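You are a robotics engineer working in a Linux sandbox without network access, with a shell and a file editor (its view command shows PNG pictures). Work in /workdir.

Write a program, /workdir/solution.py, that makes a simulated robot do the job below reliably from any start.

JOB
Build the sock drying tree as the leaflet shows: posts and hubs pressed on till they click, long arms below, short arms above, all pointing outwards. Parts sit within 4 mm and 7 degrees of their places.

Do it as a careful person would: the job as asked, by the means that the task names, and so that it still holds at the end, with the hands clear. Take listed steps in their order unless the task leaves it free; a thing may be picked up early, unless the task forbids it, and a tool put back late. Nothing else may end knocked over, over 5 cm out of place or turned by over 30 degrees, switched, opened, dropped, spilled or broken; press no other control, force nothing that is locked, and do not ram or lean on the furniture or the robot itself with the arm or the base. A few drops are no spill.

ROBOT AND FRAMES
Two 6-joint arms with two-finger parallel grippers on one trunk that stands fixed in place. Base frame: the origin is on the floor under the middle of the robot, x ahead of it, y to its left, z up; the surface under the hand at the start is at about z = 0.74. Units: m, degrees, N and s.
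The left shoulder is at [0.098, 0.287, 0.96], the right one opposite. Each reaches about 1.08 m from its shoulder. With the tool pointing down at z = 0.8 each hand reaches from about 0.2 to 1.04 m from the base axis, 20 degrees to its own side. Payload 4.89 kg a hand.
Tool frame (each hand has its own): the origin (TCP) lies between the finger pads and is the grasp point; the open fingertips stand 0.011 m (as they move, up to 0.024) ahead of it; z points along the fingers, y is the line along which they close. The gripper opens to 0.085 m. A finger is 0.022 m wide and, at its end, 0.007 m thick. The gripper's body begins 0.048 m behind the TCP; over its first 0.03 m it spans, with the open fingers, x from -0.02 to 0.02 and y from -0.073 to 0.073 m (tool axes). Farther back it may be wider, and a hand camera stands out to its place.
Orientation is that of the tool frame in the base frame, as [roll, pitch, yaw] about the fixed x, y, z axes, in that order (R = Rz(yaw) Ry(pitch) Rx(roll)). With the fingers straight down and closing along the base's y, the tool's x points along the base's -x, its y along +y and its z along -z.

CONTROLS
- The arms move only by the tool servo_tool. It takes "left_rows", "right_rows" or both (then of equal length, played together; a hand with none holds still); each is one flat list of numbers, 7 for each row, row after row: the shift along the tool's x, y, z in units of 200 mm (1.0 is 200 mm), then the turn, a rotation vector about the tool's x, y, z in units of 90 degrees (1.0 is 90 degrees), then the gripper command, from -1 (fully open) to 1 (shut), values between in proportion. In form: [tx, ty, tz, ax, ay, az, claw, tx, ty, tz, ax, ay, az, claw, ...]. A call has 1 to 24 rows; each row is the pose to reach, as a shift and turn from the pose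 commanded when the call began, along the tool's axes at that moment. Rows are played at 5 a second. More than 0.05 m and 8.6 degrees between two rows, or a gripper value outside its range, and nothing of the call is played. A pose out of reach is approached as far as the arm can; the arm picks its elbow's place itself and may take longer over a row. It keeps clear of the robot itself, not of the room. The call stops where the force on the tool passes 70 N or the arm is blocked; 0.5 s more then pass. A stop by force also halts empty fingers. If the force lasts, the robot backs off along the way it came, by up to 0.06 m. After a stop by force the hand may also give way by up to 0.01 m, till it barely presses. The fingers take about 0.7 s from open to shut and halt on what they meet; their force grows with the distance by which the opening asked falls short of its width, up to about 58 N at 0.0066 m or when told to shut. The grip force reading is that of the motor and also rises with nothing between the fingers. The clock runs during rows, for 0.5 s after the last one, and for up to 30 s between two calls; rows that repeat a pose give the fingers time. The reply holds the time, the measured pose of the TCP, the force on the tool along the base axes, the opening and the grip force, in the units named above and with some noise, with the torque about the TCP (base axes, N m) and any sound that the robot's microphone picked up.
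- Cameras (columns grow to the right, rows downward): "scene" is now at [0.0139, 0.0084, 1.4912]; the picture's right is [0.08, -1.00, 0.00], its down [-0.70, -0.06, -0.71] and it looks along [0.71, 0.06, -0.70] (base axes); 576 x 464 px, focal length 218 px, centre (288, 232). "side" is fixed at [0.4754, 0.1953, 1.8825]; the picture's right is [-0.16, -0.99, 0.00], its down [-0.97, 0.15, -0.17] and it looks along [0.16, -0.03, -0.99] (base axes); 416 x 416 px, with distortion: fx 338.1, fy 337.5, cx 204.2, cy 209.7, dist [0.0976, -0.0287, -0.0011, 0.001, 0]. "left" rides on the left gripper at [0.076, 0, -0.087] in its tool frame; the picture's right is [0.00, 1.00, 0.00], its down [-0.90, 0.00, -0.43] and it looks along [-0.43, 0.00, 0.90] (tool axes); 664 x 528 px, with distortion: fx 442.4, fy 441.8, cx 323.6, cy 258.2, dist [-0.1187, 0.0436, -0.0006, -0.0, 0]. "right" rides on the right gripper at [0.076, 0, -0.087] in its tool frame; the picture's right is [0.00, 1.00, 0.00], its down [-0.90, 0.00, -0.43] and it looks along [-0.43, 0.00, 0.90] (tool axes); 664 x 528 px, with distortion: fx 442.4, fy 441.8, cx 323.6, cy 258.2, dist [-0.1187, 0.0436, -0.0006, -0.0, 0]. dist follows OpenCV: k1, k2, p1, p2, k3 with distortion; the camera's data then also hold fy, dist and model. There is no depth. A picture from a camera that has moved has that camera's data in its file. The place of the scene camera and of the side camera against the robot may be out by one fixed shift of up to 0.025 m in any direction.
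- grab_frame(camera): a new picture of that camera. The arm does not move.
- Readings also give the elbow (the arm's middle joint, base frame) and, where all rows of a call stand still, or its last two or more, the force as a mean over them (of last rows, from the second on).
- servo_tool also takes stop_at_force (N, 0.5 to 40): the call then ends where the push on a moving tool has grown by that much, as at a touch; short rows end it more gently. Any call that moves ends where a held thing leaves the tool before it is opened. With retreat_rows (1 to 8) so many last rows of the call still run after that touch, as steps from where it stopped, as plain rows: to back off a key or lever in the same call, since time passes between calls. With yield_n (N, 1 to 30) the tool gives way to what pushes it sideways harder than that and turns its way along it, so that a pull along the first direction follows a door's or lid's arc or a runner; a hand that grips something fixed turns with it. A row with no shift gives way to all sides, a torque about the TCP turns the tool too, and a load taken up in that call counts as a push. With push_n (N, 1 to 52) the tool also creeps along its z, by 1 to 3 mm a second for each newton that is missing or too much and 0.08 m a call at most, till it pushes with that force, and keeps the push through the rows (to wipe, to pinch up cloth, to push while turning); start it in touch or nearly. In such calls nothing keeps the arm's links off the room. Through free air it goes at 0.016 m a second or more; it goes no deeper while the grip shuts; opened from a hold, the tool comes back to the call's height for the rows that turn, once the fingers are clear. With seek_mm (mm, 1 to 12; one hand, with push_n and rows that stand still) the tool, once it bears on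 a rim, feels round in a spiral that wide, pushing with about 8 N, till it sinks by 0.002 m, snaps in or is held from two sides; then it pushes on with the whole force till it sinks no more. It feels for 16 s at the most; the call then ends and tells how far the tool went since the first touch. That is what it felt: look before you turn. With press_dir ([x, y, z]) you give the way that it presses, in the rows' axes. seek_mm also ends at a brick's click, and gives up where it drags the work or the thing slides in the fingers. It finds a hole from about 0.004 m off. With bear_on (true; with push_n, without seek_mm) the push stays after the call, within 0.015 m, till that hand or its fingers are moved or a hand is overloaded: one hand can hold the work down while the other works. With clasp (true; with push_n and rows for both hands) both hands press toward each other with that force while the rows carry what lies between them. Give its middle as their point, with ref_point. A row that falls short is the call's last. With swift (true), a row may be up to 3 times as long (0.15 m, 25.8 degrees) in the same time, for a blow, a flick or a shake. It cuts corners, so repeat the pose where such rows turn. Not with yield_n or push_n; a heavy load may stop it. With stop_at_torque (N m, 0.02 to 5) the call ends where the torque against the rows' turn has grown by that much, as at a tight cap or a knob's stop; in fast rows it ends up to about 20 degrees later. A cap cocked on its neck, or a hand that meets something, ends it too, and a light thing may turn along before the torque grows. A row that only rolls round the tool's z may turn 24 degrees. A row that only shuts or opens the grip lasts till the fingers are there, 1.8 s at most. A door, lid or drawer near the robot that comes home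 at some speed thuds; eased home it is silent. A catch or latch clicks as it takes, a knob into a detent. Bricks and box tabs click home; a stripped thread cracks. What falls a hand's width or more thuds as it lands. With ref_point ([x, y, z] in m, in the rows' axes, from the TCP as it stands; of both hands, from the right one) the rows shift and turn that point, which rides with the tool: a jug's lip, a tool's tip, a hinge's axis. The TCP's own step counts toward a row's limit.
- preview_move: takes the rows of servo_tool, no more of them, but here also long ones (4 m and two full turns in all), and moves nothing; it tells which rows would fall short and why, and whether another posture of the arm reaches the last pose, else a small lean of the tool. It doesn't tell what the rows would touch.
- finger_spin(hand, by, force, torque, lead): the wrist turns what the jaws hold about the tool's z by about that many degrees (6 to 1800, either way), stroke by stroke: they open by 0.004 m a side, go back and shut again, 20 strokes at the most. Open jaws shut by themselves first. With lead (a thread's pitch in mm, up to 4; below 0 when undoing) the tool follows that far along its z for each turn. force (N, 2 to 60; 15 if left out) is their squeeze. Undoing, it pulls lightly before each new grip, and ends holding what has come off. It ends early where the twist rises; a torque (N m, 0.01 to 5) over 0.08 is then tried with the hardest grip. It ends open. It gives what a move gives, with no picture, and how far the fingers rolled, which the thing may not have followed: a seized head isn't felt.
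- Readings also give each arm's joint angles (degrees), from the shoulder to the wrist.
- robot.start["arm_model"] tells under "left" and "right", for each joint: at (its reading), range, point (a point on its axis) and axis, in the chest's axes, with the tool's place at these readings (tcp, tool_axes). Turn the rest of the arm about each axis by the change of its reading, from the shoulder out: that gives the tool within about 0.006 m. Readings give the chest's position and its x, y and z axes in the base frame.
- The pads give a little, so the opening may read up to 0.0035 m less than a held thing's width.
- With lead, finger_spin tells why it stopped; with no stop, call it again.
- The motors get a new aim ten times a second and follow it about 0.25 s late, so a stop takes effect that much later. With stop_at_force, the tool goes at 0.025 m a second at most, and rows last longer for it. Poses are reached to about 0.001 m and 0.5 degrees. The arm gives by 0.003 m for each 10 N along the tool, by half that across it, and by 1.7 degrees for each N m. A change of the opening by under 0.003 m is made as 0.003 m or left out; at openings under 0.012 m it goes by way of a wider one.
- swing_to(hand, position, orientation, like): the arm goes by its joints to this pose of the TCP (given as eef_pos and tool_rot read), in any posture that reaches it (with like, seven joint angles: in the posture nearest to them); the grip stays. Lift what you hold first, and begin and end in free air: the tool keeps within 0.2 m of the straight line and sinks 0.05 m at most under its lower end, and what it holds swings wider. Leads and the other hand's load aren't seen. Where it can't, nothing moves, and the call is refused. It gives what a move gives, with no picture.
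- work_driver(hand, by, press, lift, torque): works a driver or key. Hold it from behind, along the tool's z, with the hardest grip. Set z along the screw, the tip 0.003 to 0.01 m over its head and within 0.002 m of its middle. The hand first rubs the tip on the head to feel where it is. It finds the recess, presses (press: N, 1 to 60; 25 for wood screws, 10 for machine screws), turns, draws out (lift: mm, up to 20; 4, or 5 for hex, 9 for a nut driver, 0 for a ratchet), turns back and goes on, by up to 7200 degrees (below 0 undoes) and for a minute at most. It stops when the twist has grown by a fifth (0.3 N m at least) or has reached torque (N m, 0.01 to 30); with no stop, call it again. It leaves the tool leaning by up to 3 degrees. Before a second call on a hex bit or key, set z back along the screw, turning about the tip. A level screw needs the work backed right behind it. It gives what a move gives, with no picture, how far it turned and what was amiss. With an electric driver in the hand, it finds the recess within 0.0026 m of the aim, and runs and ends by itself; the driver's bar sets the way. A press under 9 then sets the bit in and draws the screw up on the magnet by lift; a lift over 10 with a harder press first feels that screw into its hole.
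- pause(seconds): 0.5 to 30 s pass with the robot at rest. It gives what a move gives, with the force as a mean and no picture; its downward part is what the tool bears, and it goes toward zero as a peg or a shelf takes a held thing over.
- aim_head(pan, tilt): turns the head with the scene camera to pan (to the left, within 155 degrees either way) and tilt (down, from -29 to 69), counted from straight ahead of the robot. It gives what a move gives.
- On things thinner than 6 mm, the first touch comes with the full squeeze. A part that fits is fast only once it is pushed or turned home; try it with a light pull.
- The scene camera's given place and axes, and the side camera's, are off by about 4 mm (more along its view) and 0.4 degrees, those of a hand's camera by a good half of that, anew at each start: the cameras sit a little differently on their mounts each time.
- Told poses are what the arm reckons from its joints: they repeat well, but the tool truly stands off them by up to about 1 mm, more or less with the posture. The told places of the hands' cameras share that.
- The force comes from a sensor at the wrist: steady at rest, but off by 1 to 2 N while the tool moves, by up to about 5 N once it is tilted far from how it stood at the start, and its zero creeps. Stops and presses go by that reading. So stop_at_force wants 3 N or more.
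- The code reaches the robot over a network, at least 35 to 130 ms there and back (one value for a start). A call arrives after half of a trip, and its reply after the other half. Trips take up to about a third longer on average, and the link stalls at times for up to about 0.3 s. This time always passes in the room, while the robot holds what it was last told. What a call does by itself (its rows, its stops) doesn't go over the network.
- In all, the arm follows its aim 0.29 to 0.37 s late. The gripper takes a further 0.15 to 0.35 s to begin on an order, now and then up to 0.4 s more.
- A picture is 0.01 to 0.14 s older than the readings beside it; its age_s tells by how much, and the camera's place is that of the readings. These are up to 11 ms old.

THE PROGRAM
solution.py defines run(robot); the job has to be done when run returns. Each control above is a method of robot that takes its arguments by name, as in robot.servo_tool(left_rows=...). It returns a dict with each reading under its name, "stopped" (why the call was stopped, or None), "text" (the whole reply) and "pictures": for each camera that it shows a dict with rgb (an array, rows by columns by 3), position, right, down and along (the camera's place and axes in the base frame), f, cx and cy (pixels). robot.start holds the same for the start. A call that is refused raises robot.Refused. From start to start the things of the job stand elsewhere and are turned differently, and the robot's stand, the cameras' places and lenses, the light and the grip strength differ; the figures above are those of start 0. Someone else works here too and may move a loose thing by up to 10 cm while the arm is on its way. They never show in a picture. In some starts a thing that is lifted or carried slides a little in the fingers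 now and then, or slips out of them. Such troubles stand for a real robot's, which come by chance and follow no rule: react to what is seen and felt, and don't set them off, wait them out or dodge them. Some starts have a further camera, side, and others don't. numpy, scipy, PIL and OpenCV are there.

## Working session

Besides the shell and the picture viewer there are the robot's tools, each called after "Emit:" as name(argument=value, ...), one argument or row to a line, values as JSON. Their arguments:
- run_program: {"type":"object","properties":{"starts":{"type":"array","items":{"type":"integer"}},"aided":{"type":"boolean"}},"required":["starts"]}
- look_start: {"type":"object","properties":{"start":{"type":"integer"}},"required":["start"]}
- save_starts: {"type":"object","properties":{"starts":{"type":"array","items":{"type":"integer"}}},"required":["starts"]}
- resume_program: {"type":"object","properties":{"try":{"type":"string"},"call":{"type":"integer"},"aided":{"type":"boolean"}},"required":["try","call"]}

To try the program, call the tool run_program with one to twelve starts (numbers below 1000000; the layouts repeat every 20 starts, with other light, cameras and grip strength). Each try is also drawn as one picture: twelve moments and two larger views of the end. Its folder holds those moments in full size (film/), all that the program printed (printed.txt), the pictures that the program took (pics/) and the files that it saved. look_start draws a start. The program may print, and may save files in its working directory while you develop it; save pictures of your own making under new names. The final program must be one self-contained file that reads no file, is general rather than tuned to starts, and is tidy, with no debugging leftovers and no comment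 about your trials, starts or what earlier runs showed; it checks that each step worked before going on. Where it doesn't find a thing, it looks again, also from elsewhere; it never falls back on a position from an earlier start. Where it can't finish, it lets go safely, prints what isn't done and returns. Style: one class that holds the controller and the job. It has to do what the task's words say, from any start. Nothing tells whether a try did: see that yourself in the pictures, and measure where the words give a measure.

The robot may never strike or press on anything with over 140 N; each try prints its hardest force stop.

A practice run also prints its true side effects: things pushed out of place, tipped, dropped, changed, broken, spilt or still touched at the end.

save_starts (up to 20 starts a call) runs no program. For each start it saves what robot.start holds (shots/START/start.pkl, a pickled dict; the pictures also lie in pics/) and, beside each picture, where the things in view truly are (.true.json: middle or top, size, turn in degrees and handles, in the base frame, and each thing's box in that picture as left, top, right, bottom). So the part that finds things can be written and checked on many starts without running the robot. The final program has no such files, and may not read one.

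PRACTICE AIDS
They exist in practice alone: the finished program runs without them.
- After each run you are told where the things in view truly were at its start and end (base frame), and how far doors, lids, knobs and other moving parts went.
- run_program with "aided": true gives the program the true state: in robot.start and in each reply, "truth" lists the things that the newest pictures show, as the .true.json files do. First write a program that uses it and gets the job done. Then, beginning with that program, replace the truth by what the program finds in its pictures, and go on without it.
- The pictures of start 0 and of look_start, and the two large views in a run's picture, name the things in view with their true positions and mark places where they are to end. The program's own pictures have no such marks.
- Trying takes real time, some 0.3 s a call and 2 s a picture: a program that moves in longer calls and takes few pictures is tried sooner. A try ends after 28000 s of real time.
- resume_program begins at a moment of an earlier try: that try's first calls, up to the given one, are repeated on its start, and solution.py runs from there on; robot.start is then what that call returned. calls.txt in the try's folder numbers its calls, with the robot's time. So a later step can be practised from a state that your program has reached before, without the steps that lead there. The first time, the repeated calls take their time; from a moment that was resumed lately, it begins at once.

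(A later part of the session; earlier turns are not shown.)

```bash
cd /workdir/dev; cat src/p1_shapes.py src/p2_vision.py
```

```text
"""Builds the sock drying tree of the leaflet with a two-armed robot.

Order of work: foot, thick post, middle hub, four long arms, thin post, knob hub, four short arms.
Every part has a shape made of convex solids.  The hand cameras find the parts by fitting these
shapes to their pictures, and the same shapes keep the hands' routes clear.  Poses are 4 x 4
matrices in the base frame, lengths are metres and angles degrees unless a name says otherwise.
"""
from collections import Counter
from functools import lru_cache
from itertools import chain, product, repeat
from types import SimpleNamespace as Record

import cv2
import numpy as np
from scipy import ndimage
from scipy.optimize import linear_sum_assignment
from scipy.spatial import ConvexHull
from scipy.spatial.distance import cdist
from scipy.spatial.transform import Rotation

MM = 0.001
TABLE = 0.74
HANDS = ("left", "right")
FULL_OPENING = 0.085


# ---------------------------------------------------------------------------------------------
# Poses
# ---------------------------------------------------------------------------------------------

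def frame(x=0.0, y=0.0, z=0.0, roll=0.0, pitch=0.0, yaw=0.0):
    pose = np.eye(4)
    pose[:3, :3] = Rotation.from_euler("xyz", [roll, pitch, yaw], degrees=True).as_matrix()
    pose[:3, 3] = x, y, z
    return pose


def twist(values):
    """The pose given by a shift and a rotation vector in radians."""
    pose = np.eye(4)
    pose[:3, :3] = cv2.Rodrigues(np.array(values[3:], float))[0]
    pose[:3, 3] = values[:3]
    return pose


def untwist(pose):
    return np.append(pose[:3, 3], Rotation.from_matrix(pose[:3, :3]).as_rotvec())


def inverse(pose):
    return np.linalg.inv(pose)


def apply(pose, points):
    return np.asarray(points) @ pose[:3, :3].T + pose[:3, 3]


def shifted(pose, x=0.0, y=0.0, z=0.0):
    """The pose moved along the base axes."""
    result = pose.copy()
    result[:3, 3] += x, y, z
    return result


def unit(vectors):
    return vectors / np.maximum(np.linalg.norm(vectors, axis=-1, keepdims=True), 1e-12)


def yaw_of(pose):
    return np.degrees(np.arctan2(pose[1, 0], pose[0, 0]))


def tilt_of(pose):
    return np.degrees(np.arccos(np.clip(pose[2, 2], -1, 1)))


def distance(a, b):
    return np.linalg.norm(a[:3, 3] - b[:3, 3])


def angle(a, b):
    cosine = (np.trace(a[:3, :3].T @ b[:3, :3]) - 1) / 2
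    return np.degrees(np.arccos(np.clip(cosine, -1, 1)))


UP = np.array([0.0, 0.0, 1.0])
DOWN = frame(pitch=180)


# ---------------------------------------------------------------------------------------------
# Shapes (drawn in millimetres)
# ---------------------------------------------------------------------------------------------

def edge_samples(start, end, normal_a, normal_b, spacing=2 * MM):
    """Points along an edge: place, direction and the normals of the faces that meet there."""
    count = max(1, round(np.linalg.norm(end - start) / spacing))
    places = start + np.outer((np.arange(count) + 0.5) / count, end - start)
    return np.stack(np.broadcast_arrays(places, unit(end - start), normal_a, normal_b), axis=1)


def solid(paint, corners, rounding=0.0, rims=(), is_round=False):
    """A convex body with rounded edges; rims are lines on its top that have shade to their left."""
    corners = np.array(corners, float) * MM
    middle, half = (corners.max(0) + corners.min(0)) / 2, np.ptp(corners, axis=0) / 2
    core = middle + (corners - middle) * (1 - rounding * MM / half)
    hull = ConvexHull(core)
    normals = hull.equations[:, :3]
    edges = [edge_samples(*core[np.delete(hull.simplices[i], k)], normals[i], normals[j])
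             for i, neighbours in enumerate(hull.neighbors) for k, j in enumerate(neighbours)
             if j > i and normals[i] @ normals[j] < 0.99999]
    lines = [np.column_stack([np.array(rim) * MM, [corners[:, 2].max()] * 2]) for rim in rims]
    rims = [edge_samples(start, end, UP, np.cross(UP, unit(end - start)), MM) for start, end in lines]
    planes = np.unique(hull.equations.round(7), axis=0) - [0, 0, 0, rounding * MM]
    return Record(paint=paint, pose=np.eye(4), corners=corners, middle=middle, half=half,
                  is_round=is_round, rounding=rounding * MM, planes=planes,
                  edges=np.concatenate(edges), rims=np.concatenate([np.zeros((0, 4, 3)), *rims]))


def hole(half, x=0.0, y=0.0, yaw=0.0):
    """The rims of a square hole."""
    return [apply(frame(x, y, yaw=yaw + side), [[half, 1 - half, 0], [half, half - 1, 0]])[:, :2]
            for side in range(0, 360, 90)]


def box(paint, xs, ys, zs, rounding=0.0, rims=()):
    return solid(paint, list(product(xs, ys, zs)), rounding, rims)


def square(paint, profile):
    """A body of square section; the profile lists (half width, height)."""
    return solid(paint, [(x, y, z) for size, z in profile for x in (-size, size) for y in (-size, size)])


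def turned(paint, profile, rounding=0.0, rims=(), sides=32):
    """A round body; the profile lists (radius, height)."""
    angles = np.arange(sides) * 2 * np.pi / sides
    spread = 1 + (np.pi / sides) ** 2 / 3
    corners = [(r * spread * np.cos(a), r * spread * np.sin(a), z) for r, z in profile for a in angles]
    return solid(paint, corners, rounding, rims, is_round=True)


def placed(shape, pose):
    return [Record(**{**vars(body), "pose": pose @ body.pose}) for body in shape]


def arm_shape(paint, length, clips):
    """Bar, peg and slotted clips.  The origin is at the peg's tip and x points outwards."""
    return ([box(paint, (-4.5, length), (-6, 6), (21, 34), 1.0, [((-3.8, -4.5), (-3.8, 4.5))]),
             square(paint, [(3.5, 0), (4.5, 2), (4.5, 21)])]
            + [box(paint, (x - 6, x + 6), (-10, 10), (0, 21), 0.2, [((x - 2, 9.6), (x - 2, -9.6)), ((x + 2, -9.6), (x + 2, 9.6))])
               for x in length - 12 - 45 * np.arange(clips)])


def post_shape(band, half):
    return [square("wood", [(half, 30), (half, 96), (half - 1.5, 100)]),
            square(band, [(half - 1.5, 0), (half, 4), (half, 30)])]


HOLE_RADIUS = 21.5
HUB_BODY = box("white", (-29.5, 29.5), (-29.5, 29.5), (0, 26), 2.0,
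               [rim for x, y in ((1, 0), (0, 1), (-1, 0), (0, -1)) for rim in hole(4.75, x * HOLE_RADIUS, y * HOLE_RADIUS)])
SHAPES = {
    "foot": [turned("white", [(86, 0), (86, 12), (16, 22)], sides=48),
             turned("teal", [(16.2, 22), (16.2, 42)], 0.5, hole(9.8))],
    "thick post": post_shape("teal", 9.5),
    "middle hub": [HUB_BODY, turned("orange", [(13.5, 26), (13.5, 46)], 0.5, hole(7.8, yaw=45))],
    "long arm": arm_shape("teal", 170, 3),
    "thin post": post_shape("orange", 7.5),
    "knob hub": [HUB_BODY, turned("black", [(9, 32), (12.2, 42), (12.2, 49), (11, 51.3), (9, 52)]),
                 turned("black", [(12, 26), (9, 32)])],
    "short arm": arm_shape("orange", 120, 2),
    "holder": [box("wood", (-60, 60), (-25, 25), (0, 24), 1.5)],
}
IN_HOLDER = {"thick post": frame(-32 * MM), "thin post": frame(32 * MM)}


def corners_of(shape):
    return np.concatenate([apply(body.pose, body.corners) for body in shape])


def middle_of(shape, pose):
    corners = corners_of(shape)
    return apply(pose, (corners.min(axis=0) + corners.max(axis=0)) / 2)


def resting(shape, roll):
    """The pose in which the shape, rolled that far, touches a level top with its middle over the origin."""
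    corners = apply(frame(roll=roll), corners_of(shape))
    low, high = corners.min(axis=0), corners.max(axis=0)
    return frame(*-(low + high)[:2] / 2, -low[2], roll=roll)


def gripper_shape(opening):
    """The fingers and the palm as the hand's camera sees them, in the tool frame."""
    gap, tip = opening / 2 / MM, fingertip(opening) / MM
    links = [(7, [(gap + 5, tip - 7), (gap + 13, tip - 7), (gap + 24, tip - 46), (gap + 5, tip - 46)]),
             (15, [(gap + 20, tip - 48), (gap + 33, tip - 45), (74, -68), (70, -85), (45, -85)]),
             (19, [(gap + 1, tip - 44), (gap + 12, tip - 40), (gap + 24, tip - 46), (30, -85), (6, -85)])]
    shape = [box("black", (-14, 14), (-42, 42), (-90, -48))]
    for side in (-1, 1):
        shape.append(box("black", (-11.5, 11.5), (side * gap, side * (gap + 8)), (tip - 39, tip - 1)))
        shape += [solid("black", [(x, side * y, z) for x in (-half, half) for y, z in outline]) for half, outline in links]
    return shape


def fingertip(opening):
    """How far the fingertips stand ahead of the TCP; they swing on links 57 mm long."""
    return np.sqrt(0.057 ** 2 - (opening / 2 - 0.006) ** 2) - 0.033


# ---------------------------------------------------------------------------------------------
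# Pictures
# ---------------------------------------------------------------------------------------------

PAINTS = ("teal", "orange", "wood", "white", "black")

# How far the pose of a thing may be off: in mm along and degrees about level axes.
ON_TABLE = (6, 6, 0.3, 0.05, 0.05, 5)
NEAR_TABLE = (8, 8, 3, 0.3, 0.3, 8)    # as a camera that is not calibrated sees it
ANYHOW = (8, 8, 6, 6, 6, 8)


def ramp(values, low, high):
    return np.clip((values - low) / (high - low), 0, 1)


def paint_maps(rgb, table):
    """How much each pixel looks like each paint, judged against the colour of the table top."""
    logs = np.log(np.maximum(cv2.GaussianBlur(rgb, (0, 0), 1.0), 0) + 4)
    relative = logs - np.log(table + 4).astype(np.float32)
    red, blue = relative[..., 0] - relative[..., 1], relative[..., 2] - relative[..., 1]
    light, warm = relative.mean(axis=2), ramp(red - blue, 0.25, 0.45)
    orange = ramp(red + 0.4 * np.maximum(blue, -0.5) + 0.1 * np.maximum(light, -0.3), 0.26, 0.32)
    maps = {"teal": ramp(np.maximum(blue, 0) - red, 0.12, 0.32), "orange": orange, "wood": warm * (1 - orange)}
    neutral = (1 - warm) * (1 - orange) * ramp(red + blue / 2 + 0.2 * np.maximum(light, 0), 0.05, 0.12)
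    maps["white"] = neutral * ramp(light, -0.55, -0.3)
    maps["black"] = neutral - maps["white"]
    maps["table"] = np.clip(1 - sum(maps.values()), 0, 1) * ramp(light, -1.0, -0.6)
    return maps


@lru_cache(maxsize=4)
def lens_maps(width, height, fx, fy, cx, cy, distortion, border):
    real = np.array([[fx, 0, cx], [0, fy, cy], [0, 0, 1]])
    ideal = np.array([[fx, 0, cx + border], [0, fx, cy + border], [0, 0, 1]])
    size = (width + 2 * border, height + 2 * border)
    columns, rows = cv2.initUndistortRectifyMap(real, np.array(distortion), None, ideal, size, cv2.CV_32FC1)
    return columns, rows, (columns > 1) & (columns < width - 2) & (rows > 1) & (rows < height - 2)


def told_pose(picture):
    """The camera's pose as the robot gives it."""
    pose = frame(*picture["position"])
    pose[:3, :3] = Rotation.from_matrix(np.array([picture[k] for k in ("right", "down", "along")]).T).as_matrix()
    return pose


def pinhole_view(picture, pose, border=24):
    """The picture freed of distortion."""
    height, width = picture["rgb"].shape[:2]
    columns, rows, framed = lens_maps(width, height, picture["f"], picture.get("fy", picture["f"]), picture["cx"],
                                      picture["cy"], tuple(picture.get("dist", np.zeros(5))), border)
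    rgb = cv2.remap(picture["rgb"], columns, rows, cv2.INTER_CUBIC, borderMode=cv2.BORDER_REPLICATE)
    return Record(rgb=rgb.astype(np.float32), framed=framed, usable=framed, pose=pose, f=picture["f"],
                  centre=np.array([picture["cx"], picture["cy"]]) + border)


def without(view, shape):
    """The view with the pixels that the shape covers left out."""
    return Record(**{**vars(view), "usable": view.usable & (render(view, shape) == 0)})


def table_colour(view):
    """The median of the pixels that have the table's pale green, or None if there are few."""
    pixels = cv2.blur(view.rgb, (5, 5))[view.usable][::7]
    logs = np.log(np.maximum(pixels, 0) + 4)
    greenness = logs[:, 1] - (logs[:, 0] + logs[:, 2]) / 2
    chosen = (greenness > 0.07) & (greenness < 0.25) & (pixels[:, 1] > 60) & (np.abs(logs[:, 0] - logs[:, 2]) < 0.3)
    return np.median(pixels[chosen], axis=0) if chosen.mean() > 0.1 else None


def project(view, points, pose=None):
    pose = view.pose if pose is None else pose
    local = (np.asarray(points) - pose[:3, 3]) @ pose[:3, :3]
    return view.centre + view.f * local[..., :2] / np.maximum(local[..., 2:], 0.005)


def on_level(view, pixels, height):
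    """Where the pixels' rays meet the level plane at that height."""
    pixels = np.asarray(pixels, float)
    rays = np.concatenate([(pixels - view.centre) / view.f, np.ones_like(pixels[..., :1])], -1) @ view.pose[:3, :3].T
    return view.pose[:3, 3] + rays * (height - view.pose[2, 3]) / np.minimum(rays[..., 2:], -0.01)


def sample(image, pixels):
    if not pixels.size:
        return np.zeros(pixels.shape[:2])
    return cv2.remap(np.asarray(image, np.float32), np.ascontiguousarray(pixels, np.float32), None, cv2.INTER_LINEAR)


def fill(image, pixels, value):
    outline = np.clip(pixels * 16, -2e5, 2e5).round().astype(np.int32)
    cv2.fillConvexPoly(image, cv2.convexHull(outline), value, shift=4)


def render(view, shape, others=()):
    """A picture that holds the number of each paint, from one on; the others' numbers are negative."""
    image = np.zeros(view.usable.shape, np.int16)
    bodies = [(body, 1) for body in shape] + [(body, -1) for body in others]
    eye, along = view.pose[:3, 3], view.pose[:3, 2]
    for body, sign in sorted(bodies, key=lambda item: -np.linalg.norm(apply(item[0].pose, item[0].middle) - eye)):
        corners = apply(body.pose, body.corners)
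        if ((corners - eye) @ along).max() > 0.02:
            fill(image, project(view, corners), sign * (PAINTS.index(body.paint) + 1))
    return image


def grown(mask, size):
    return cv2.dilate(mask.astype(np.uint8), np.ones((size, size))) > 0


def crossing(body, eye, points):
    """Where the rays from the eye enter the body, as a share of the way to the points."""
    back = inverse(body.pose)
    start = apply(back, eye)
    outside = body.planes[:, :3] @ start + body.planes[:, 3]
    rate = (apply(back, points) - start) @ body.planes[:, :3].T
    share = -outside / np.where(np.abs(rate) < 1e-12, 1e-12, rate)
    enter = np.where(rate < 0, share, 0).max(axis=1)
    leave = np.where(rate >= 0, share, np.inf).min(axis=1)
    return np.where(enter < leave, enter, np.inf)


def ray_gap(eye, points, place):
    """How far the rays from the eye through the points pass from the place."""
    return np.linalg.norm(np.cross(unit(points - eye), place - eye), axis=1)


def visible_edges(view, shape, others):
    """Points on the shape's outlines and hole rims that the camera can see.

    glance says how flatly the face beside each point is seen; such faces mirror their surroundings.
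    """
    eye = view.pose[:3, 3]
    pieces = []
    for number, body in enumerate(shape):
        local_eye = apply(inverse(body.pose), eye)
        for is_rim, samples in enumerate((body.edges, body.rims)):
            place, along, normal_a, normal_b = samples.transpose(1, 0, 2)
            sight = unit(local_eye - place)
            facing_a, facing_b = (normal_a * sight).sum(1), (normal_b * sight).sum(1)
            outward = unit(np.cross(along, sight))
            outward *= np.sign((outward * (normal_b if is_rim else normal_a + normal_b)).sum(1))[:, None]
            shown = (facing_a > 0 if is_rim else facing_a * facing_b < 0) & (np.abs((sight * along).sum(1)) < 0.985)
            place = apply(body.pose, place + outward * body.rounding * (not is_rim))
            labels = np.tile([number, PAINTS.index(body.paint), is_rim], (len(place), 1))
            pieces.append(np.column_stack([place, outward @ body.pose[:3, :3].T, along @ body.pose[:3, :3].T,
                                           1 - np.maximum(facing_a, facing_b), labels])[shown])
    rows = np.concatenate(pieces)
    rows = rows[sample(~grown(~view.usable, 5), project(view, rows[None, :, :3]))[0] > 0.99]
    place, outward, along, glance = rows[:, :3], rows[:, 3:6], rows[:, 6:9], rows[:, 9]
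    owner, paint, is_rim = rows[:, 10:].astype(int).T
    shown = np.ones(len(rows), bool)
    for number, body in enumerate(shape + others if len(rows) else []):
        if ray_gap(eye, place, apply(body.pose, body.middle)).min() < np.linalg.norm(body.half) + MM:
            inner, outer = (crossing(body, eye, place + side * outward * 0.7 * MM) for side in (-1, 1))
            blends_in = (paint == PAINTS.index(body.paint)) & (is_rim == 0) & (outer < 1.3)
            shown &= (owner == number) | (np.minimum(inner, outer) > 0.99) & ~blends_in
    return Record(place=place[shown], outward=outward[shown], along=along[shown], glance=glance[shown],
                  paint=paint[shown], is_rim=is_rim[shown] == 1)


def match_edges(view, edges, reach):
    """Looks across each edge point, up to reach pixels each way, for the edge in the picture."""
    pixels = project(view, edges.place)
    along = unit(project(view, edges.place + 0.1 * MM * edges.along) - pixels)
    across = along[:, ::-1] * [1, -1]
    across *= np.sign(((project(view, edges.place + 0.1 * MM * edges.outward) - pixels) * across).sum(1))[:, None]
    steps = np.arange(-2 * round(reach) - 2, 2 * round(reach) + 3) / 2

    def profile(image, offset):
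        line = pixels[:, None] + (steps + offset)[None, :, None] * across[:, None]
        return sum(sample(image, line + k * along[:, None]) for k in (-1, 0, 1)) / 3

    change = profile(view.rgb, 0.75) - profile(view.rgb, -0.75)
    strength = np.linalg.norm(change, axis=2)
    weight = np.zeros_like(strength)
    for number in np.unique(edges.paint):
        inside, outside = (profile(view.paints[PAINTS[number]], offset) for offset in (-2, 2))
        contrast = 1 - outside * (0.4 if PAINTS[number] in ("white", "wood") else 0.9)
        contrast = np.where(edges.is_rim[:, None], np.where(change.sum(2) < 0, 1, 0.3), contrast)
        inside = np.maximum(inside, 0.05 + 0.45 * ramp(edges.glance, 0.4, 0.6)[:, None])
        weight = np.where((edges.paint == number)[:, None], inside * contrast, weight)
    peak = np.zeros(strength.shape, bool)
    peak[:, 1:-1] = (strength[:, 1:-1] >= strength[:, :-2]) & (strength[:, 1:-1] > strength[:, 2:])
    score = peak * np.sqrt(np.maximum(strength - 5, 0)) * weight
    best = np.clip((score * np.exp(-0.5 * (steps / reach) ** 2)).argmax(axis=1), 1, len(steps) - 2)
    before, at, after = (strength[np.arange(len(best)), best + k] for k in (-1, 0, 1))
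    offset = steps[best] + 0.25 * np.clip((before - after) / np.minimum(before - 2 * at + after, -1e-6), -1, 1)
    return Record(pixels=pixels + offset[:, None] * across, across=across, offset=offset,
                  weight=ramp(score[np.arange(len(best)), best], 0.5, 4.0))


def fit(views, shape, guess, spread, others=(), reaches=(8, 5, 3, 2), pivot=np.eye(4), mount_spread=()):
    """Fits the shape's pose to the edges in the views.

    spread says how far the guess may be off: in mm along and degrees about the axes of the pivot,
    a frame in the shape.  With mount_spread the camera's seat on the hand is fitted as well.
    Gives the pose, that seat, the share of the expected edges that were found in place, and their weight.
    """
    scale = np.array([*spread, *mount_spread]) * np.tile([MM] * 3 + [np.pi / 180] * 3, 1 + bool(mount_spread))
    values, base, back = np.zeros(len(scale) + 1), guess @ pivot, inverse(pivot)
    cameras, error, weight = [view.pose for view in views], np.zeros(0), np.zeros(0)

    def poses(values):
        moves = values[:-1] * scale
        return base @ twist(moves[:6]) @ back, twist(moves[6:]) if mount_spread else np.eye(4)

    def misfit(values):
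        pose, seat = poses(values)
        halo = 0.3 * values[-1]
        return np.concatenate([((project(view, apply(pose, points), camera @ seat) - match.pixels)
                                * match.across).sum(1) + halo for view, camera, points, match in matches])

    for reach in reaches:
        pose, seat = poses(values)
        matches = []
        for view, camera in zip(views, cameras):
            view = Record(**{**vars(view), "pose": camera @ seat})
            edges = visible_edges(view, placed(shape, pose), list(others))
            if len(edges.place):
                matches.append((view, camera, apply(inverse(pose), edges.place), match_edges(view, edges, reach)))
        if not matches:
            break
        weight = np.concatenate([match.weight for *_, match in matches])
        for _ in range(5):
            error = misfit(values)
            slope = np.stack([misfit(values + step) - error for step in 0.01 * np.eye(len(values))], 1) / 0.01
            trust = 0.5 * weight / (1 + (error / (0.25 * reach)) ** 2)
            values = values - np.linalg.solve(slope.T @ (trust[:, None] * slope) + np.eye(len(values)),
                                              slope.T @ (trust * error) + values)
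        error = misfit(values)
    pose, seat = poses(values)
    found = np.sum((np.abs(error) < 1.0) & (weight > 0.2)) / max(len(error), 20)
    return Record(pose=pose, seat=seat, found=found, support=np.exp(-0.5 * (error / 0.6) ** 2) @ weight)


def agreement(view, shape, others=()):
    """Gives how well the picture's paints fill the shape and end at it, and how much of it is in sight."""
    whole, labels = render(view, shape) > 0, render(view, shape, others)
    inside = (labels > 0) & view.usable
    if inside.sum() < 30:
        return 0.0, 0.0
    around = grown(inside, 11) & ~grown(whole, 3) & view.usable
    scores, weights = [], []
    for number in np.unique(labels[inside]):
        paint, area, rim = view.paints[PAINTS[number - 1]], inside & (labels == number), around & (labels != -number)
        scores.append(paint[area].mean() - 0.4 * paint[rim].sum() / max(rim.sum(), 30))
        weights.append(np.sqrt(area.sum()))
    corners = project(view, corners_of(shape))
    score = np.exp(np.average(np.log(np.maximum(scores, 0.02)), weights=weights))
    return score, sample(view.framed, corners[None]).mean() * inside.sum() / whole.sum()


def best_matches(view, free_paints, shape, postures, seed, size):
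    """Slides pictures of the shape in each posture over the seed pixel; gives the poses that match best.

    size is the shape's width in pixels; the work is done at a scale that makes it about 60.
    """
    scale = min(1.0, 60 / size)
    small = Record(pose=view.pose, f=view.f * scale, centre=(view.centre - seed) * scale + 80, usable=np.ones((160, 160)))
    warp = np.column_stack([scale * np.eye(2), 80 - scale * seed])
    known = cv2.warpAffine(view.usable.astype(np.float32), warp, (160, 160))
    paints = {number: cv2.warpAffine(cv2.GaussianBlur(free_paints[paint], (0, 0), 0.4 / scale), warp, (160, 160))
              for number, paint in enumerate(PAINTS, 1) if any(body.paint == paint for body in shape)}
    level = TABLE + 0.02
    matches = []
    for posture in postures:
        pose = frame(*on_level(view, seed, level)[:2], TABLE) @ posture
        labels = render(small, placed(shape, pose))
        left, top, width, height = cv2.boundingRect(grown(labels, 5).astype(np.uint8))
        labels = labels[top:top + height, left:left + width]
        rim = grown(labels, 5) & (labels == 0)
        score, total = 0, 1e-9
        for number in set(paints) & set(np.unique(labels)):
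            area = labels == number
            kernel = (area / area.sum() - 0.7 * rim / max(rim.sum(), 1)).astype(np.float32)
            score += np.sqrt(area.sum()) * cv2.matchTemplate(paints[number] + 0.4 * (1 - known), kernel, cv2.TM_CCORR)
            total += np.sqrt(area.sum())
        if np.ndim(score):
            rows, columns = np.nonzero(grown(labels, 3))
            rows, columns = np.clip(80 - rows, 0, score.shape[0] - 1), np.clip(80 - columns, 0, score.shape[1] - 1)
            best = score[rows, columns].argmax()
            shift = np.array([columns[best] - left, rows[best] - top]) / scale
            move = on_level(view, seed + shift, level) - on_level(view, seed, level)
            matches.append((score[rows[best], columns[best]] / total, shifted(pose, *move)))
    matches.sort(key=lambda match: -match[0])
    chosen = []
    for score, pose in matches:
        if score > max(0.25, matches[0][0] - 0.15) and all(angle(pose, other) > 25 for other in chosen):
            chosen.append(pose)
    return chosen[:5]


def examine(views, shape, guess, spread, others=(), **options):
    """Fits the shape and rates the result in the view that shows the most of it."""
    result = fit(views, shape, guess, spread, others, **options)
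    result.score, result.in_sight = max((agreement(view, placed(shape, result.pose), others) for view in views),
                                        key=lambda rating: rating[1])
    result.is_good = result.score > 0.5 and result.found > 0.45 and result.in_sight > 0.25
    result.merit = result.score + result.found
    return result


def level_pivot(shape, pose):
    """A frame in the shape that lies at its middle and stands level while the shape has that pose."""
    return inverse(pose) @ frame(*middle_of(shape, pose))


def detect(view, shape, postures, spread, others, area):
    """All the places in the view, and in that area of the map, where the shape rests in one of the postures."""
    others, results = list(others), []
    width = np.linalg.norm(np.ptp(corners_of(shape), axis=0))
    places = on_level(view, np.indices(view.usable.shape[::-1]).T, TABLE + 0.02)
    sizes = width * view.f / np.linalg.norm(places - view.pose[:3, 3], axis=2)

    def unexplained():
        labels = render(view, others)
        return {paint: view.paints[paint] * (view.usable & ~grown(labels == number, 5))
                for number, paint in enumerate(PAINTS, 1)}

    paints = unexplained()
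    blobs = cv2.GaussianBlur(paints[shape[0].paint], (0, 0), 0.003 * sizes.max() / width)
    _, labels, boxes, _ = cv2.connectedComponentsWithStats((blobs > 0.5).astype(np.uint8))
    extent = boxes[:, 2:4].max(axis=1)[labels] / sizes
    untried = (blobs > 0.5) & (extent > 0.3) & (extent < 2.5) & map_value(area, places)
    for _ in range(12):
        if not untried.any():
            break
        seed = np.array(cv2.minMaxLoc(cv2.blur(blobs, (15, 15)) * untried)[3])
        size = sizes[seed[1], seed[0]]
        fits = [examine([view], shape, guess, spread, others, reaches=(size / 16, 5, 3, 2), pivot=level_pivot(shape, guess))
                for guess in best_matches(view, paints, shape, postures, seed, size)]
        best = max(fits, key=lambda result: result.merit, default=None)
        if best and best.is_good:
            results.append(best)
            others += placed(shape, best.pose)
            paints = unexplained()
            untried &= ~grown(render(view, placed(shape, best.pose)), 11)
        untried &= cv2.circle(np.ones(untried.shape, np.uint8), seed.tolist(), round(size / 2.5), 0, -1) > 0
    return results
```

```bash
cd /workdir/dev; cat src/p3_space.py src/p4_job.py
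```

```text
# ---------------------------------------------------------------------------------------------
# Reach and clearance
# ---------------------------------------------------------------------------------------------

SIDES = {"left": 1, "right": -1}
ARM_BASES = {hand: np.array([0.06, 0.42 * side, 0.96]) for hand, side in SIDES.items()}
UPPER_ARM, FOREARM = 0.425, 0.392
TALLEST = 0.27
MAP_CELL, MAP_CORNER, MAP_SIZE = 0.01, np.array([0.2, -0.95, TABLE]), (110, 190)


def arm_posture(hand, tools):
    """For each tool pose: balls that cover wrist and forearm, and the room left to the joints' limits."""
    side, base = SIDES[hand], ARM_BASES[hand]
    wrist = tools[:, :3, 3] - 0.242 * tools[:, :3, 2]
    x, y, _ = (wrist - base).T
    heading = np.arctan2(y, x) + side * np.arcsin(0.134 / np.maximum(np.hypot(x, y), 0.14))
    across = np.stack([-np.sin(heading), np.cos(heading), np.zeros(len(tools))], 1)
    link = unit(np.cross(tools[:, :3, 2], across))
    bend = wrist - 0.1 * link
    forearm_end = bend + side * 0.134 * across
    span = np.linalg.norm(forearm_end - base, axis=1, keepdims=True)
    outwards = (forearm_end - base) / span
    share = np.minimum((span ** 2 + UPPER_ARM ** 2 - FOREARM ** 2) / (2 * span), UPPER_ARM)
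    elbow = base + share * outwards + np.sqrt(UPPER_ARM ** 2 - share ** 2) * np.cross(outwards, across)
    centres = [wrist, bend, (bend + forearm_end) / 2, forearm_end]
    centres += [forearm_end + k * (elbow - forearm_end) for k in (0.2, 0.4, 0.6, 0.8)]
    balls = np.dstack([np.stack(centres, 1), np.tile([0.06] * 4 + [0.05] * 4, (len(tools), 1))])
    roll = np.arccos(np.clip((tools[:, :3, 1] * np.cross(link, tools[:, :3, 2])).sum(1), -1, 1))
    lean = np.abs((tools[:, :3, 2] * across).sum(1))
    return balls, np.min([0.808 - span[:, 0], span[:, 0] - 0.22, (np.radians(172) - roll) / 10, (0.9 - lean) / 5], 0)


def hand_balls(opening):
    """Balls (x, y, z, radius) that cover the gripper and its camera, in the tool frame."""
    gap, tip = opening / 2 / MM, fingertip(opening) / MM
    finger = [(x, gap + 3.5, tip - 4.5, 4.5) for x in (-7, 0, 7)]
    finger += [(x, gap + 7, tip - z, 8) for x in (-4, 4) for z in (17, 30)]
    finger += [(0, gap + 16, tip - 47, 18), (0, 42 + gap / 4, -65, 22), (0, 20, -70, 23)]
    trunk = [(0, 0, z, 40) for z in (-105, -145, -185)] + [(-35, 0, -106, 26), (52, 0, -108, 20), (85, 0, -100, 22)]
    return MM * np.array([(x, side * y, z, r) for x, y, z, r in finger for side in (-1, 1)] + trunk)


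@lru_cache(maxsize=None)
def part_balls(kind):
    points = np.concatenate([body.edges[:, 0] for body in SHAPES[kind]])
    _, chosen = np.unique((points / (16 * MM if kind == "foot" else 8 * MM)).round(), axis=0, return_index=True)
    return np.column_stack([points[chosen], np.full(len(chosen), 2 * MM)])


def carried(balls, poses):
    """The balls at each of the poses."""
    result = np.tile(balls, (len(poses), 1, 1))
    result[..., :3] = balls[:, :3] @ poses[:, :3, :3].transpose(0, 2, 1) + poses[:, None, :3, 3]
    return result


def gaps(balls, bodies, horizon=0.04):
    """The distance from each ball to the nearest body, up to the horizon."""
    result = np.full(balls.shape[:-1], horizon)
    if not bodies:
        return result
    points, radii = balls[..., :3].reshape(-1, 3), balls[..., 3].ravel()
    poses, halves = np.array([body.pose for body in bodies]), np.array([body.half for body in bodies])
    middles = np.einsum("bij,bj->bi", poses[:, :3, :3], [body.middle for body in bodies]) + poses[:, :3, 3]
    ball, body = np.nonzero(cdist(points, middles) - np.linalg.norm(halves, axis=1) < radii[:, None] + horizon)
    local = np.abs(np.einsum("nj,nji->ni", points[ball] - middles[body], poses[body, :3, :3]))
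    is_round = np.array([body.is_round for body in bodies])[body]
    local[is_round, :2] = np.linalg.norm(local[is_round, :2], axis=1, keepdims=True) * [1, 0]
    beyond = local - halves[body]
    depth = np.linalg.norm(np.maximum(beyond, 0), axis=1) + np.minimum(beyond.max(axis=1), 0)
    np.minimum.at(result.reshape(-1), ball, depth - radii[ball])
    return result


def map_points():
    return np.dstack([*np.indices(MAP_SIZE), np.zeros(MAP_SIZE)]) * MAP_CELL + MAP_CORNER


def map_value(grid, points):
    """Looks the points up in a flat or a spatial map."""
    cells = (np.asarray(points)[..., :grid.ndim] - MAP_CORNER[:grid.ndim]) / MAP_CELL
    return ndimage.map_coordinates(grid, np.moveaxis(cells, -1, 0), order=int(grid.dtype != bool), mode="nearest")


def closed(region, radius):
    """The region with its holes filled, and its inlets up to twice that radius wide."""
    wider = ndimage.distance_transform_edt(~region) * MAP_CELL <= radius
    return ndimage.binary_fill_holes(region | (ndimage.distance_transform_edt(wider) * MAP_CELL > radius))


def free_space(table):
    """A spatial map of the distance to what may stand where no table top was seen.

    Beside and behind the table that may rise steeply.  On the table it is taken to stand as the
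    leaflet does, leaning back and with upright sides.
    """
    heights = np.full(MAP_SIZE, TALLEST)
    if table.any():
        outline = np.zeros(MAP_SIZE, np.uint8)
        fill(outline, np.argwhere(table)[:, ::-1], 1)
        standing = ndimage.binary_opening((outline > 0) & ~table, np.ones((5, 9)))
        depth = np.arange(MAP_SIZE[0])[:, None]
        front = ndimage.minimum_filter1d(np.where(standing, depth, MAP_SIZE[0]).min(axis=0), 13)
        cells = np.where(standing, depth - front + 1, ndimage.distance_transform_edt(outline == 0))
        heights = np.minimum(2 * MAP_CELL * cells, TALLEST)
        heights[:np.argwhere(table)[:, 0].min()] = 0
        heights[depth < outline.argmax(axis=0)] = 0
    return (ndimage.distance_transform_edt(np.arange(42) * MAP_CELL >= heights[..., None]) - 0.5) * MAP_CELL


def course_of(hand, tool):
    """Place, lean and roll of the tool, such that straight steps between two courses suit the wrist."""
    axis = np.cross([0, 0, -1], tool[:3, 2])
    lean = unit(axis) * np.arctan2(np.linalg.norm(axis), -tool[2, 2])
    x, y, _ = tool[:3, 3] - 0.242 * tool[:3, 2] - ARM_BASES[hand]
    heading = np.arctan2(y, x) + SIDES[hand] * np.arcsin(0.134 / max(np.hypot(x, y), 0.14))
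    roll = np.radians(yaw_of(inverse(twist([0, 0, 0, *lean])) @ tool @ DOWN))
    return np.array([*tool[:3, 3], *lean[:2], heading + (roll - heading + np.pi) % (2 * np.pi) - np.pi])


def tools_on(courses):
    zeros = np.zeros((len(courses), 1))
    lean = Rotation.from_rotvec(np.hstack([courses[:, 3:5], zeros]))
    roll = Rotation.from_rotvec(np.hstack([zeros, zeros, courses[:, 5:]]))
    tools = np.tile(np.eye(4), (len(courses), 1, 1))
    tools[:, :3, :3], tools[:, :3, 3] = (lean * roll).as_matrix() @ DOWN[:3, :3], courses[:, :3]
    return tools


def row_count(start, end):
    """How many rows at full speed lie between two courses."""
    step = end - start
    return max(np.linalg.norm(step[:3]) / 0.045, np.degrees(np.linalg.norm(step[3:5]) + abs(step[5])) / 8)


# ---------------------------------------------------------------------------------------------
# The tree, and the ways to hold its parts
# ---------------------------------------------------------------------------------------------

QUARTERS = [frame(yaw=yaw) for yaw in range(0, 360, 90)]

# The leaflet's steps: how many of each kind, the first seat in the foot's frame, and how deep it goes in.
STEPS = {
    "thick post": Record(count=1, seat=frame(z=0.022), depth=0.020),
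    "middle hub": Record(count=1, seat=frame(z=0.104), depth=0.018),
    "long arm": Record(count=4, seat=frame(HOLE_RADIUS * MM, 0, 0.109), depth=0.021),
    "thin post": Record(count=1, seat=frame(z=0.130, yaw=45), depth=0.020),
    "knob hub": Record(count=1, seat=frame(z=0.212, yaw=45), depth=0.018),
    "short arm": Record(count=4, seat=frame(yaw=45) @ frame(HOLE_RADIUS * MM, 0, 0.217), depth=0.021),
}


def names_of(kind):
    count = STEPS[kind].count if kind in STEPS else 1
    return [kind] if count == 1 else [f"{kind} {number + 1}" for number in range(count)]


def kind_of(name):
    return name.rstrip(" 1234")


def other_than(hand):
    return HANDS[1 - HANDS.index(hand)]


def trunk_of(tree):
    return {name: place for name, place in tree.items() if "arm" not in name}


def joined(members):
    return [body for name, place in members.items() for body in placed(SHAPES[kind_of(name)], place)]


@lru_cache(maxsize=None)
def rests(kind):
    """The poses in which a thing may rest on a level top, the upright one first."""
    outline = corners_of(SHAPES[kind])[:, 1:]
    outline = outline[ConvexHull(outline).vertices]
    rolls = sorted((-np.degrees(np.arctan2(z, y)) for y, z in np.roll(outline, -1, axis=0) - outline
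                    if np.hypot(y, z) > 0.008), key=abs)
    return [resting(SHAPES[kind], roll) for roll in (rolls if kind in STEPS else rolls[:1])]


def postures(kind, may_lie):
    """The rests, turned every way that looks different."""
    size = np.ptp(corners_of(SHAPES[kind]), axis=0)
    is_square = abs(size[0] - size[1]) < MM
    return [frame(yaw=yaw) @ rest for rest in rests(kind)[:None if may_lie else 1]
            if not (is_square and rest[2, 1] < -0.1)
            for yaw in range(0, 90 if is_square and abs(rest[2, 2]) > 0.99 else 360, 6 if size.max() > 0.09 else 10)]


def settled(kind, pose):
    """The resting pose on the table that is close to this pose, or None."""
    for rest in rests(kind):
        result = frame(z=TABLE, yaw=yaw_of(pose)) @ rest
        shift = middle_of(SHAPES[kind], pose) - middle_of(SHAPES[kind], result)
        if angle(result, pose) < 7 and abs(shift[2]) < 0.006:
            return shifted(result, *shift[:2])
    return None


def grasps(opening, width, *ways):
    """The ways to hold one kind of part: tool poses in its frame and their costs.  Those that cost nothing suit building."""
    tools, costs = zip(*ways)
    return Record(opening=opening, width=width, tools=np.array(tools), costs=np.array(costs))


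def all_round(height, middle, reach, leans):
    """From straight above at that height, and leaning about the middle."""
    return ([(turn @ frame(z=height) @ DOWN, 0) for turn in QUARTERS]
            + [(turn @ frame(z=middle, pitch=lean) @ frame(z=reach) @ DOWN, 0.6 if lean == -25 else 1)
               for turn, lean in product(QUARTERS, leans)])


def by_bar(*places):
    return [(frame(x, 0, 0.035, pitch=lean) @ frame(yaw=yaw) @ DOWN, 0.3 * (x != places[0]) + 0.02 * abs(lean) + yaw / 1e4)
            for x, yaw, lean in product(places, (0, 180), (0, -25, 25))]


def by_clip(*places):
    """Closing along the bar, so that the hand can roll an arm that has fallen over."""
    fingertips = ((55, 5.4, 5.2), (90, -6, 8.5), (135, 0.7, 13.4), (180, 0, 18))   # lean, y and z in mm
    return [(frame(x, side * y * MM, z * MM, roll=-side * lean) @ frame(z=fingertip(0.012), yaw=yaw) @ DOWN, 1 + 4 * x)
            for x, (lean, y, z), side, yaw in product(places, fingertips, (1, -1), (90, 270))]


def suits(tools):
    """Which of the tool poses point down steeply enough and close nearly level."""
    return (tools[..., 2, 2] < -0.38) & (np.abs(tools[..., 2, 1]) < 0.5)


def fits_rest(ways, rest):
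    """Which of the ways to hold a part leave the hand clear of the top that it rests on."""
    balls = carried(hand_balls(ways.opening), rest @ ways.tools)
    return suits(rest @ ways.tools) & ((balls[..., 2] - balls[..., 3]).min(axis=1) > 0.001)


POST_GRASPS = all_round(0.087, 0.065, 0.024, (-25, -45, 45, -65, 65, -90, 90))
HUB_GRASPS = all_round(0.028, 0.013, 0.018, (-25, -45, 45, -90, 90, -135, 135, 180))
GRASPS = {
    "foot": grasps(0.06, 0.026, *all_round(0.050, 0.030, 0.022, (-25,))),
    "thick post": grasps(0.045, 0.019, *POST_GRASPS),
    "thin post": grasps(0.042, 0.015, *POST_GRASPS),
    "middle hub": grasps(FULL_OPENING, 0.059, *HUB_GRASPS),
    "knob hub": grasps(FULL_OPENING, 0.059, *HUB_GRASPS),
    "long arm": grasps(0.034, 0.012, *by_bar(0.032, 0.0905), *by_clip(0.068, 0.113)),
    "short arm": grasps(0.034, 0.012, *by_bar(0.032, 0.0855), *by_clip(0.063, 0.108)),
}
HOVER, CLOSE = 0.075, 0.04     # how far short of a grasp the hand looks at the part
LIFT = 0.06                    # how far a part is raised straight up
MOVING_COST = 1.0              # the price of carrying a part to another spot, in the units of the grasps' costs
OVERHANG_COST = 20.0           # the price of having something above a part
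NO_WAY = 100.0
MOST_PICKS, MOST_SETBACKS = 10, 25
TIPPED = 15                    # an arm that is let go with this roll rocks upright
SEARCH_ORDER = ("foot", "holder", "middle hub", "knob hub", "long arm", "short arm", "thick post", "thin post")
PROBES = ((0, 0), (1.6, 0), (-1.6, 0), (0, 1.6), (0, -1.6), (3.2, 0), (-3.2, 0))   # mm off a seat, in tool axes
SURVEYS = (((0.58, 0.14, 15), (0.58, 0.14, -14), (0.58, 0.44, -14), (0.58, 0.44, 15)),   # x, y, lean of the hand
           ((0.68, 0.02, 20), (0.5, 0.02, -5), (0.5, 0.3, -5), (0.68, 0.3, 20), (0.68, 0.56, 5)))


def seats(kind):
    return np.array([turn @ STEPS[kind].seat for turn in QUARTERS])


def tree_with(kinds):
    """The members of a tree that has all the parts of these kinds."""
    return {"foot": np.eye(4), **{name: seat for kind in kinds for name, seat in zip(names_of(kind), seats(kind))}}


def steps_before(kind):
    return list(STEPS)[:list(STEPS).index(kind)]
```

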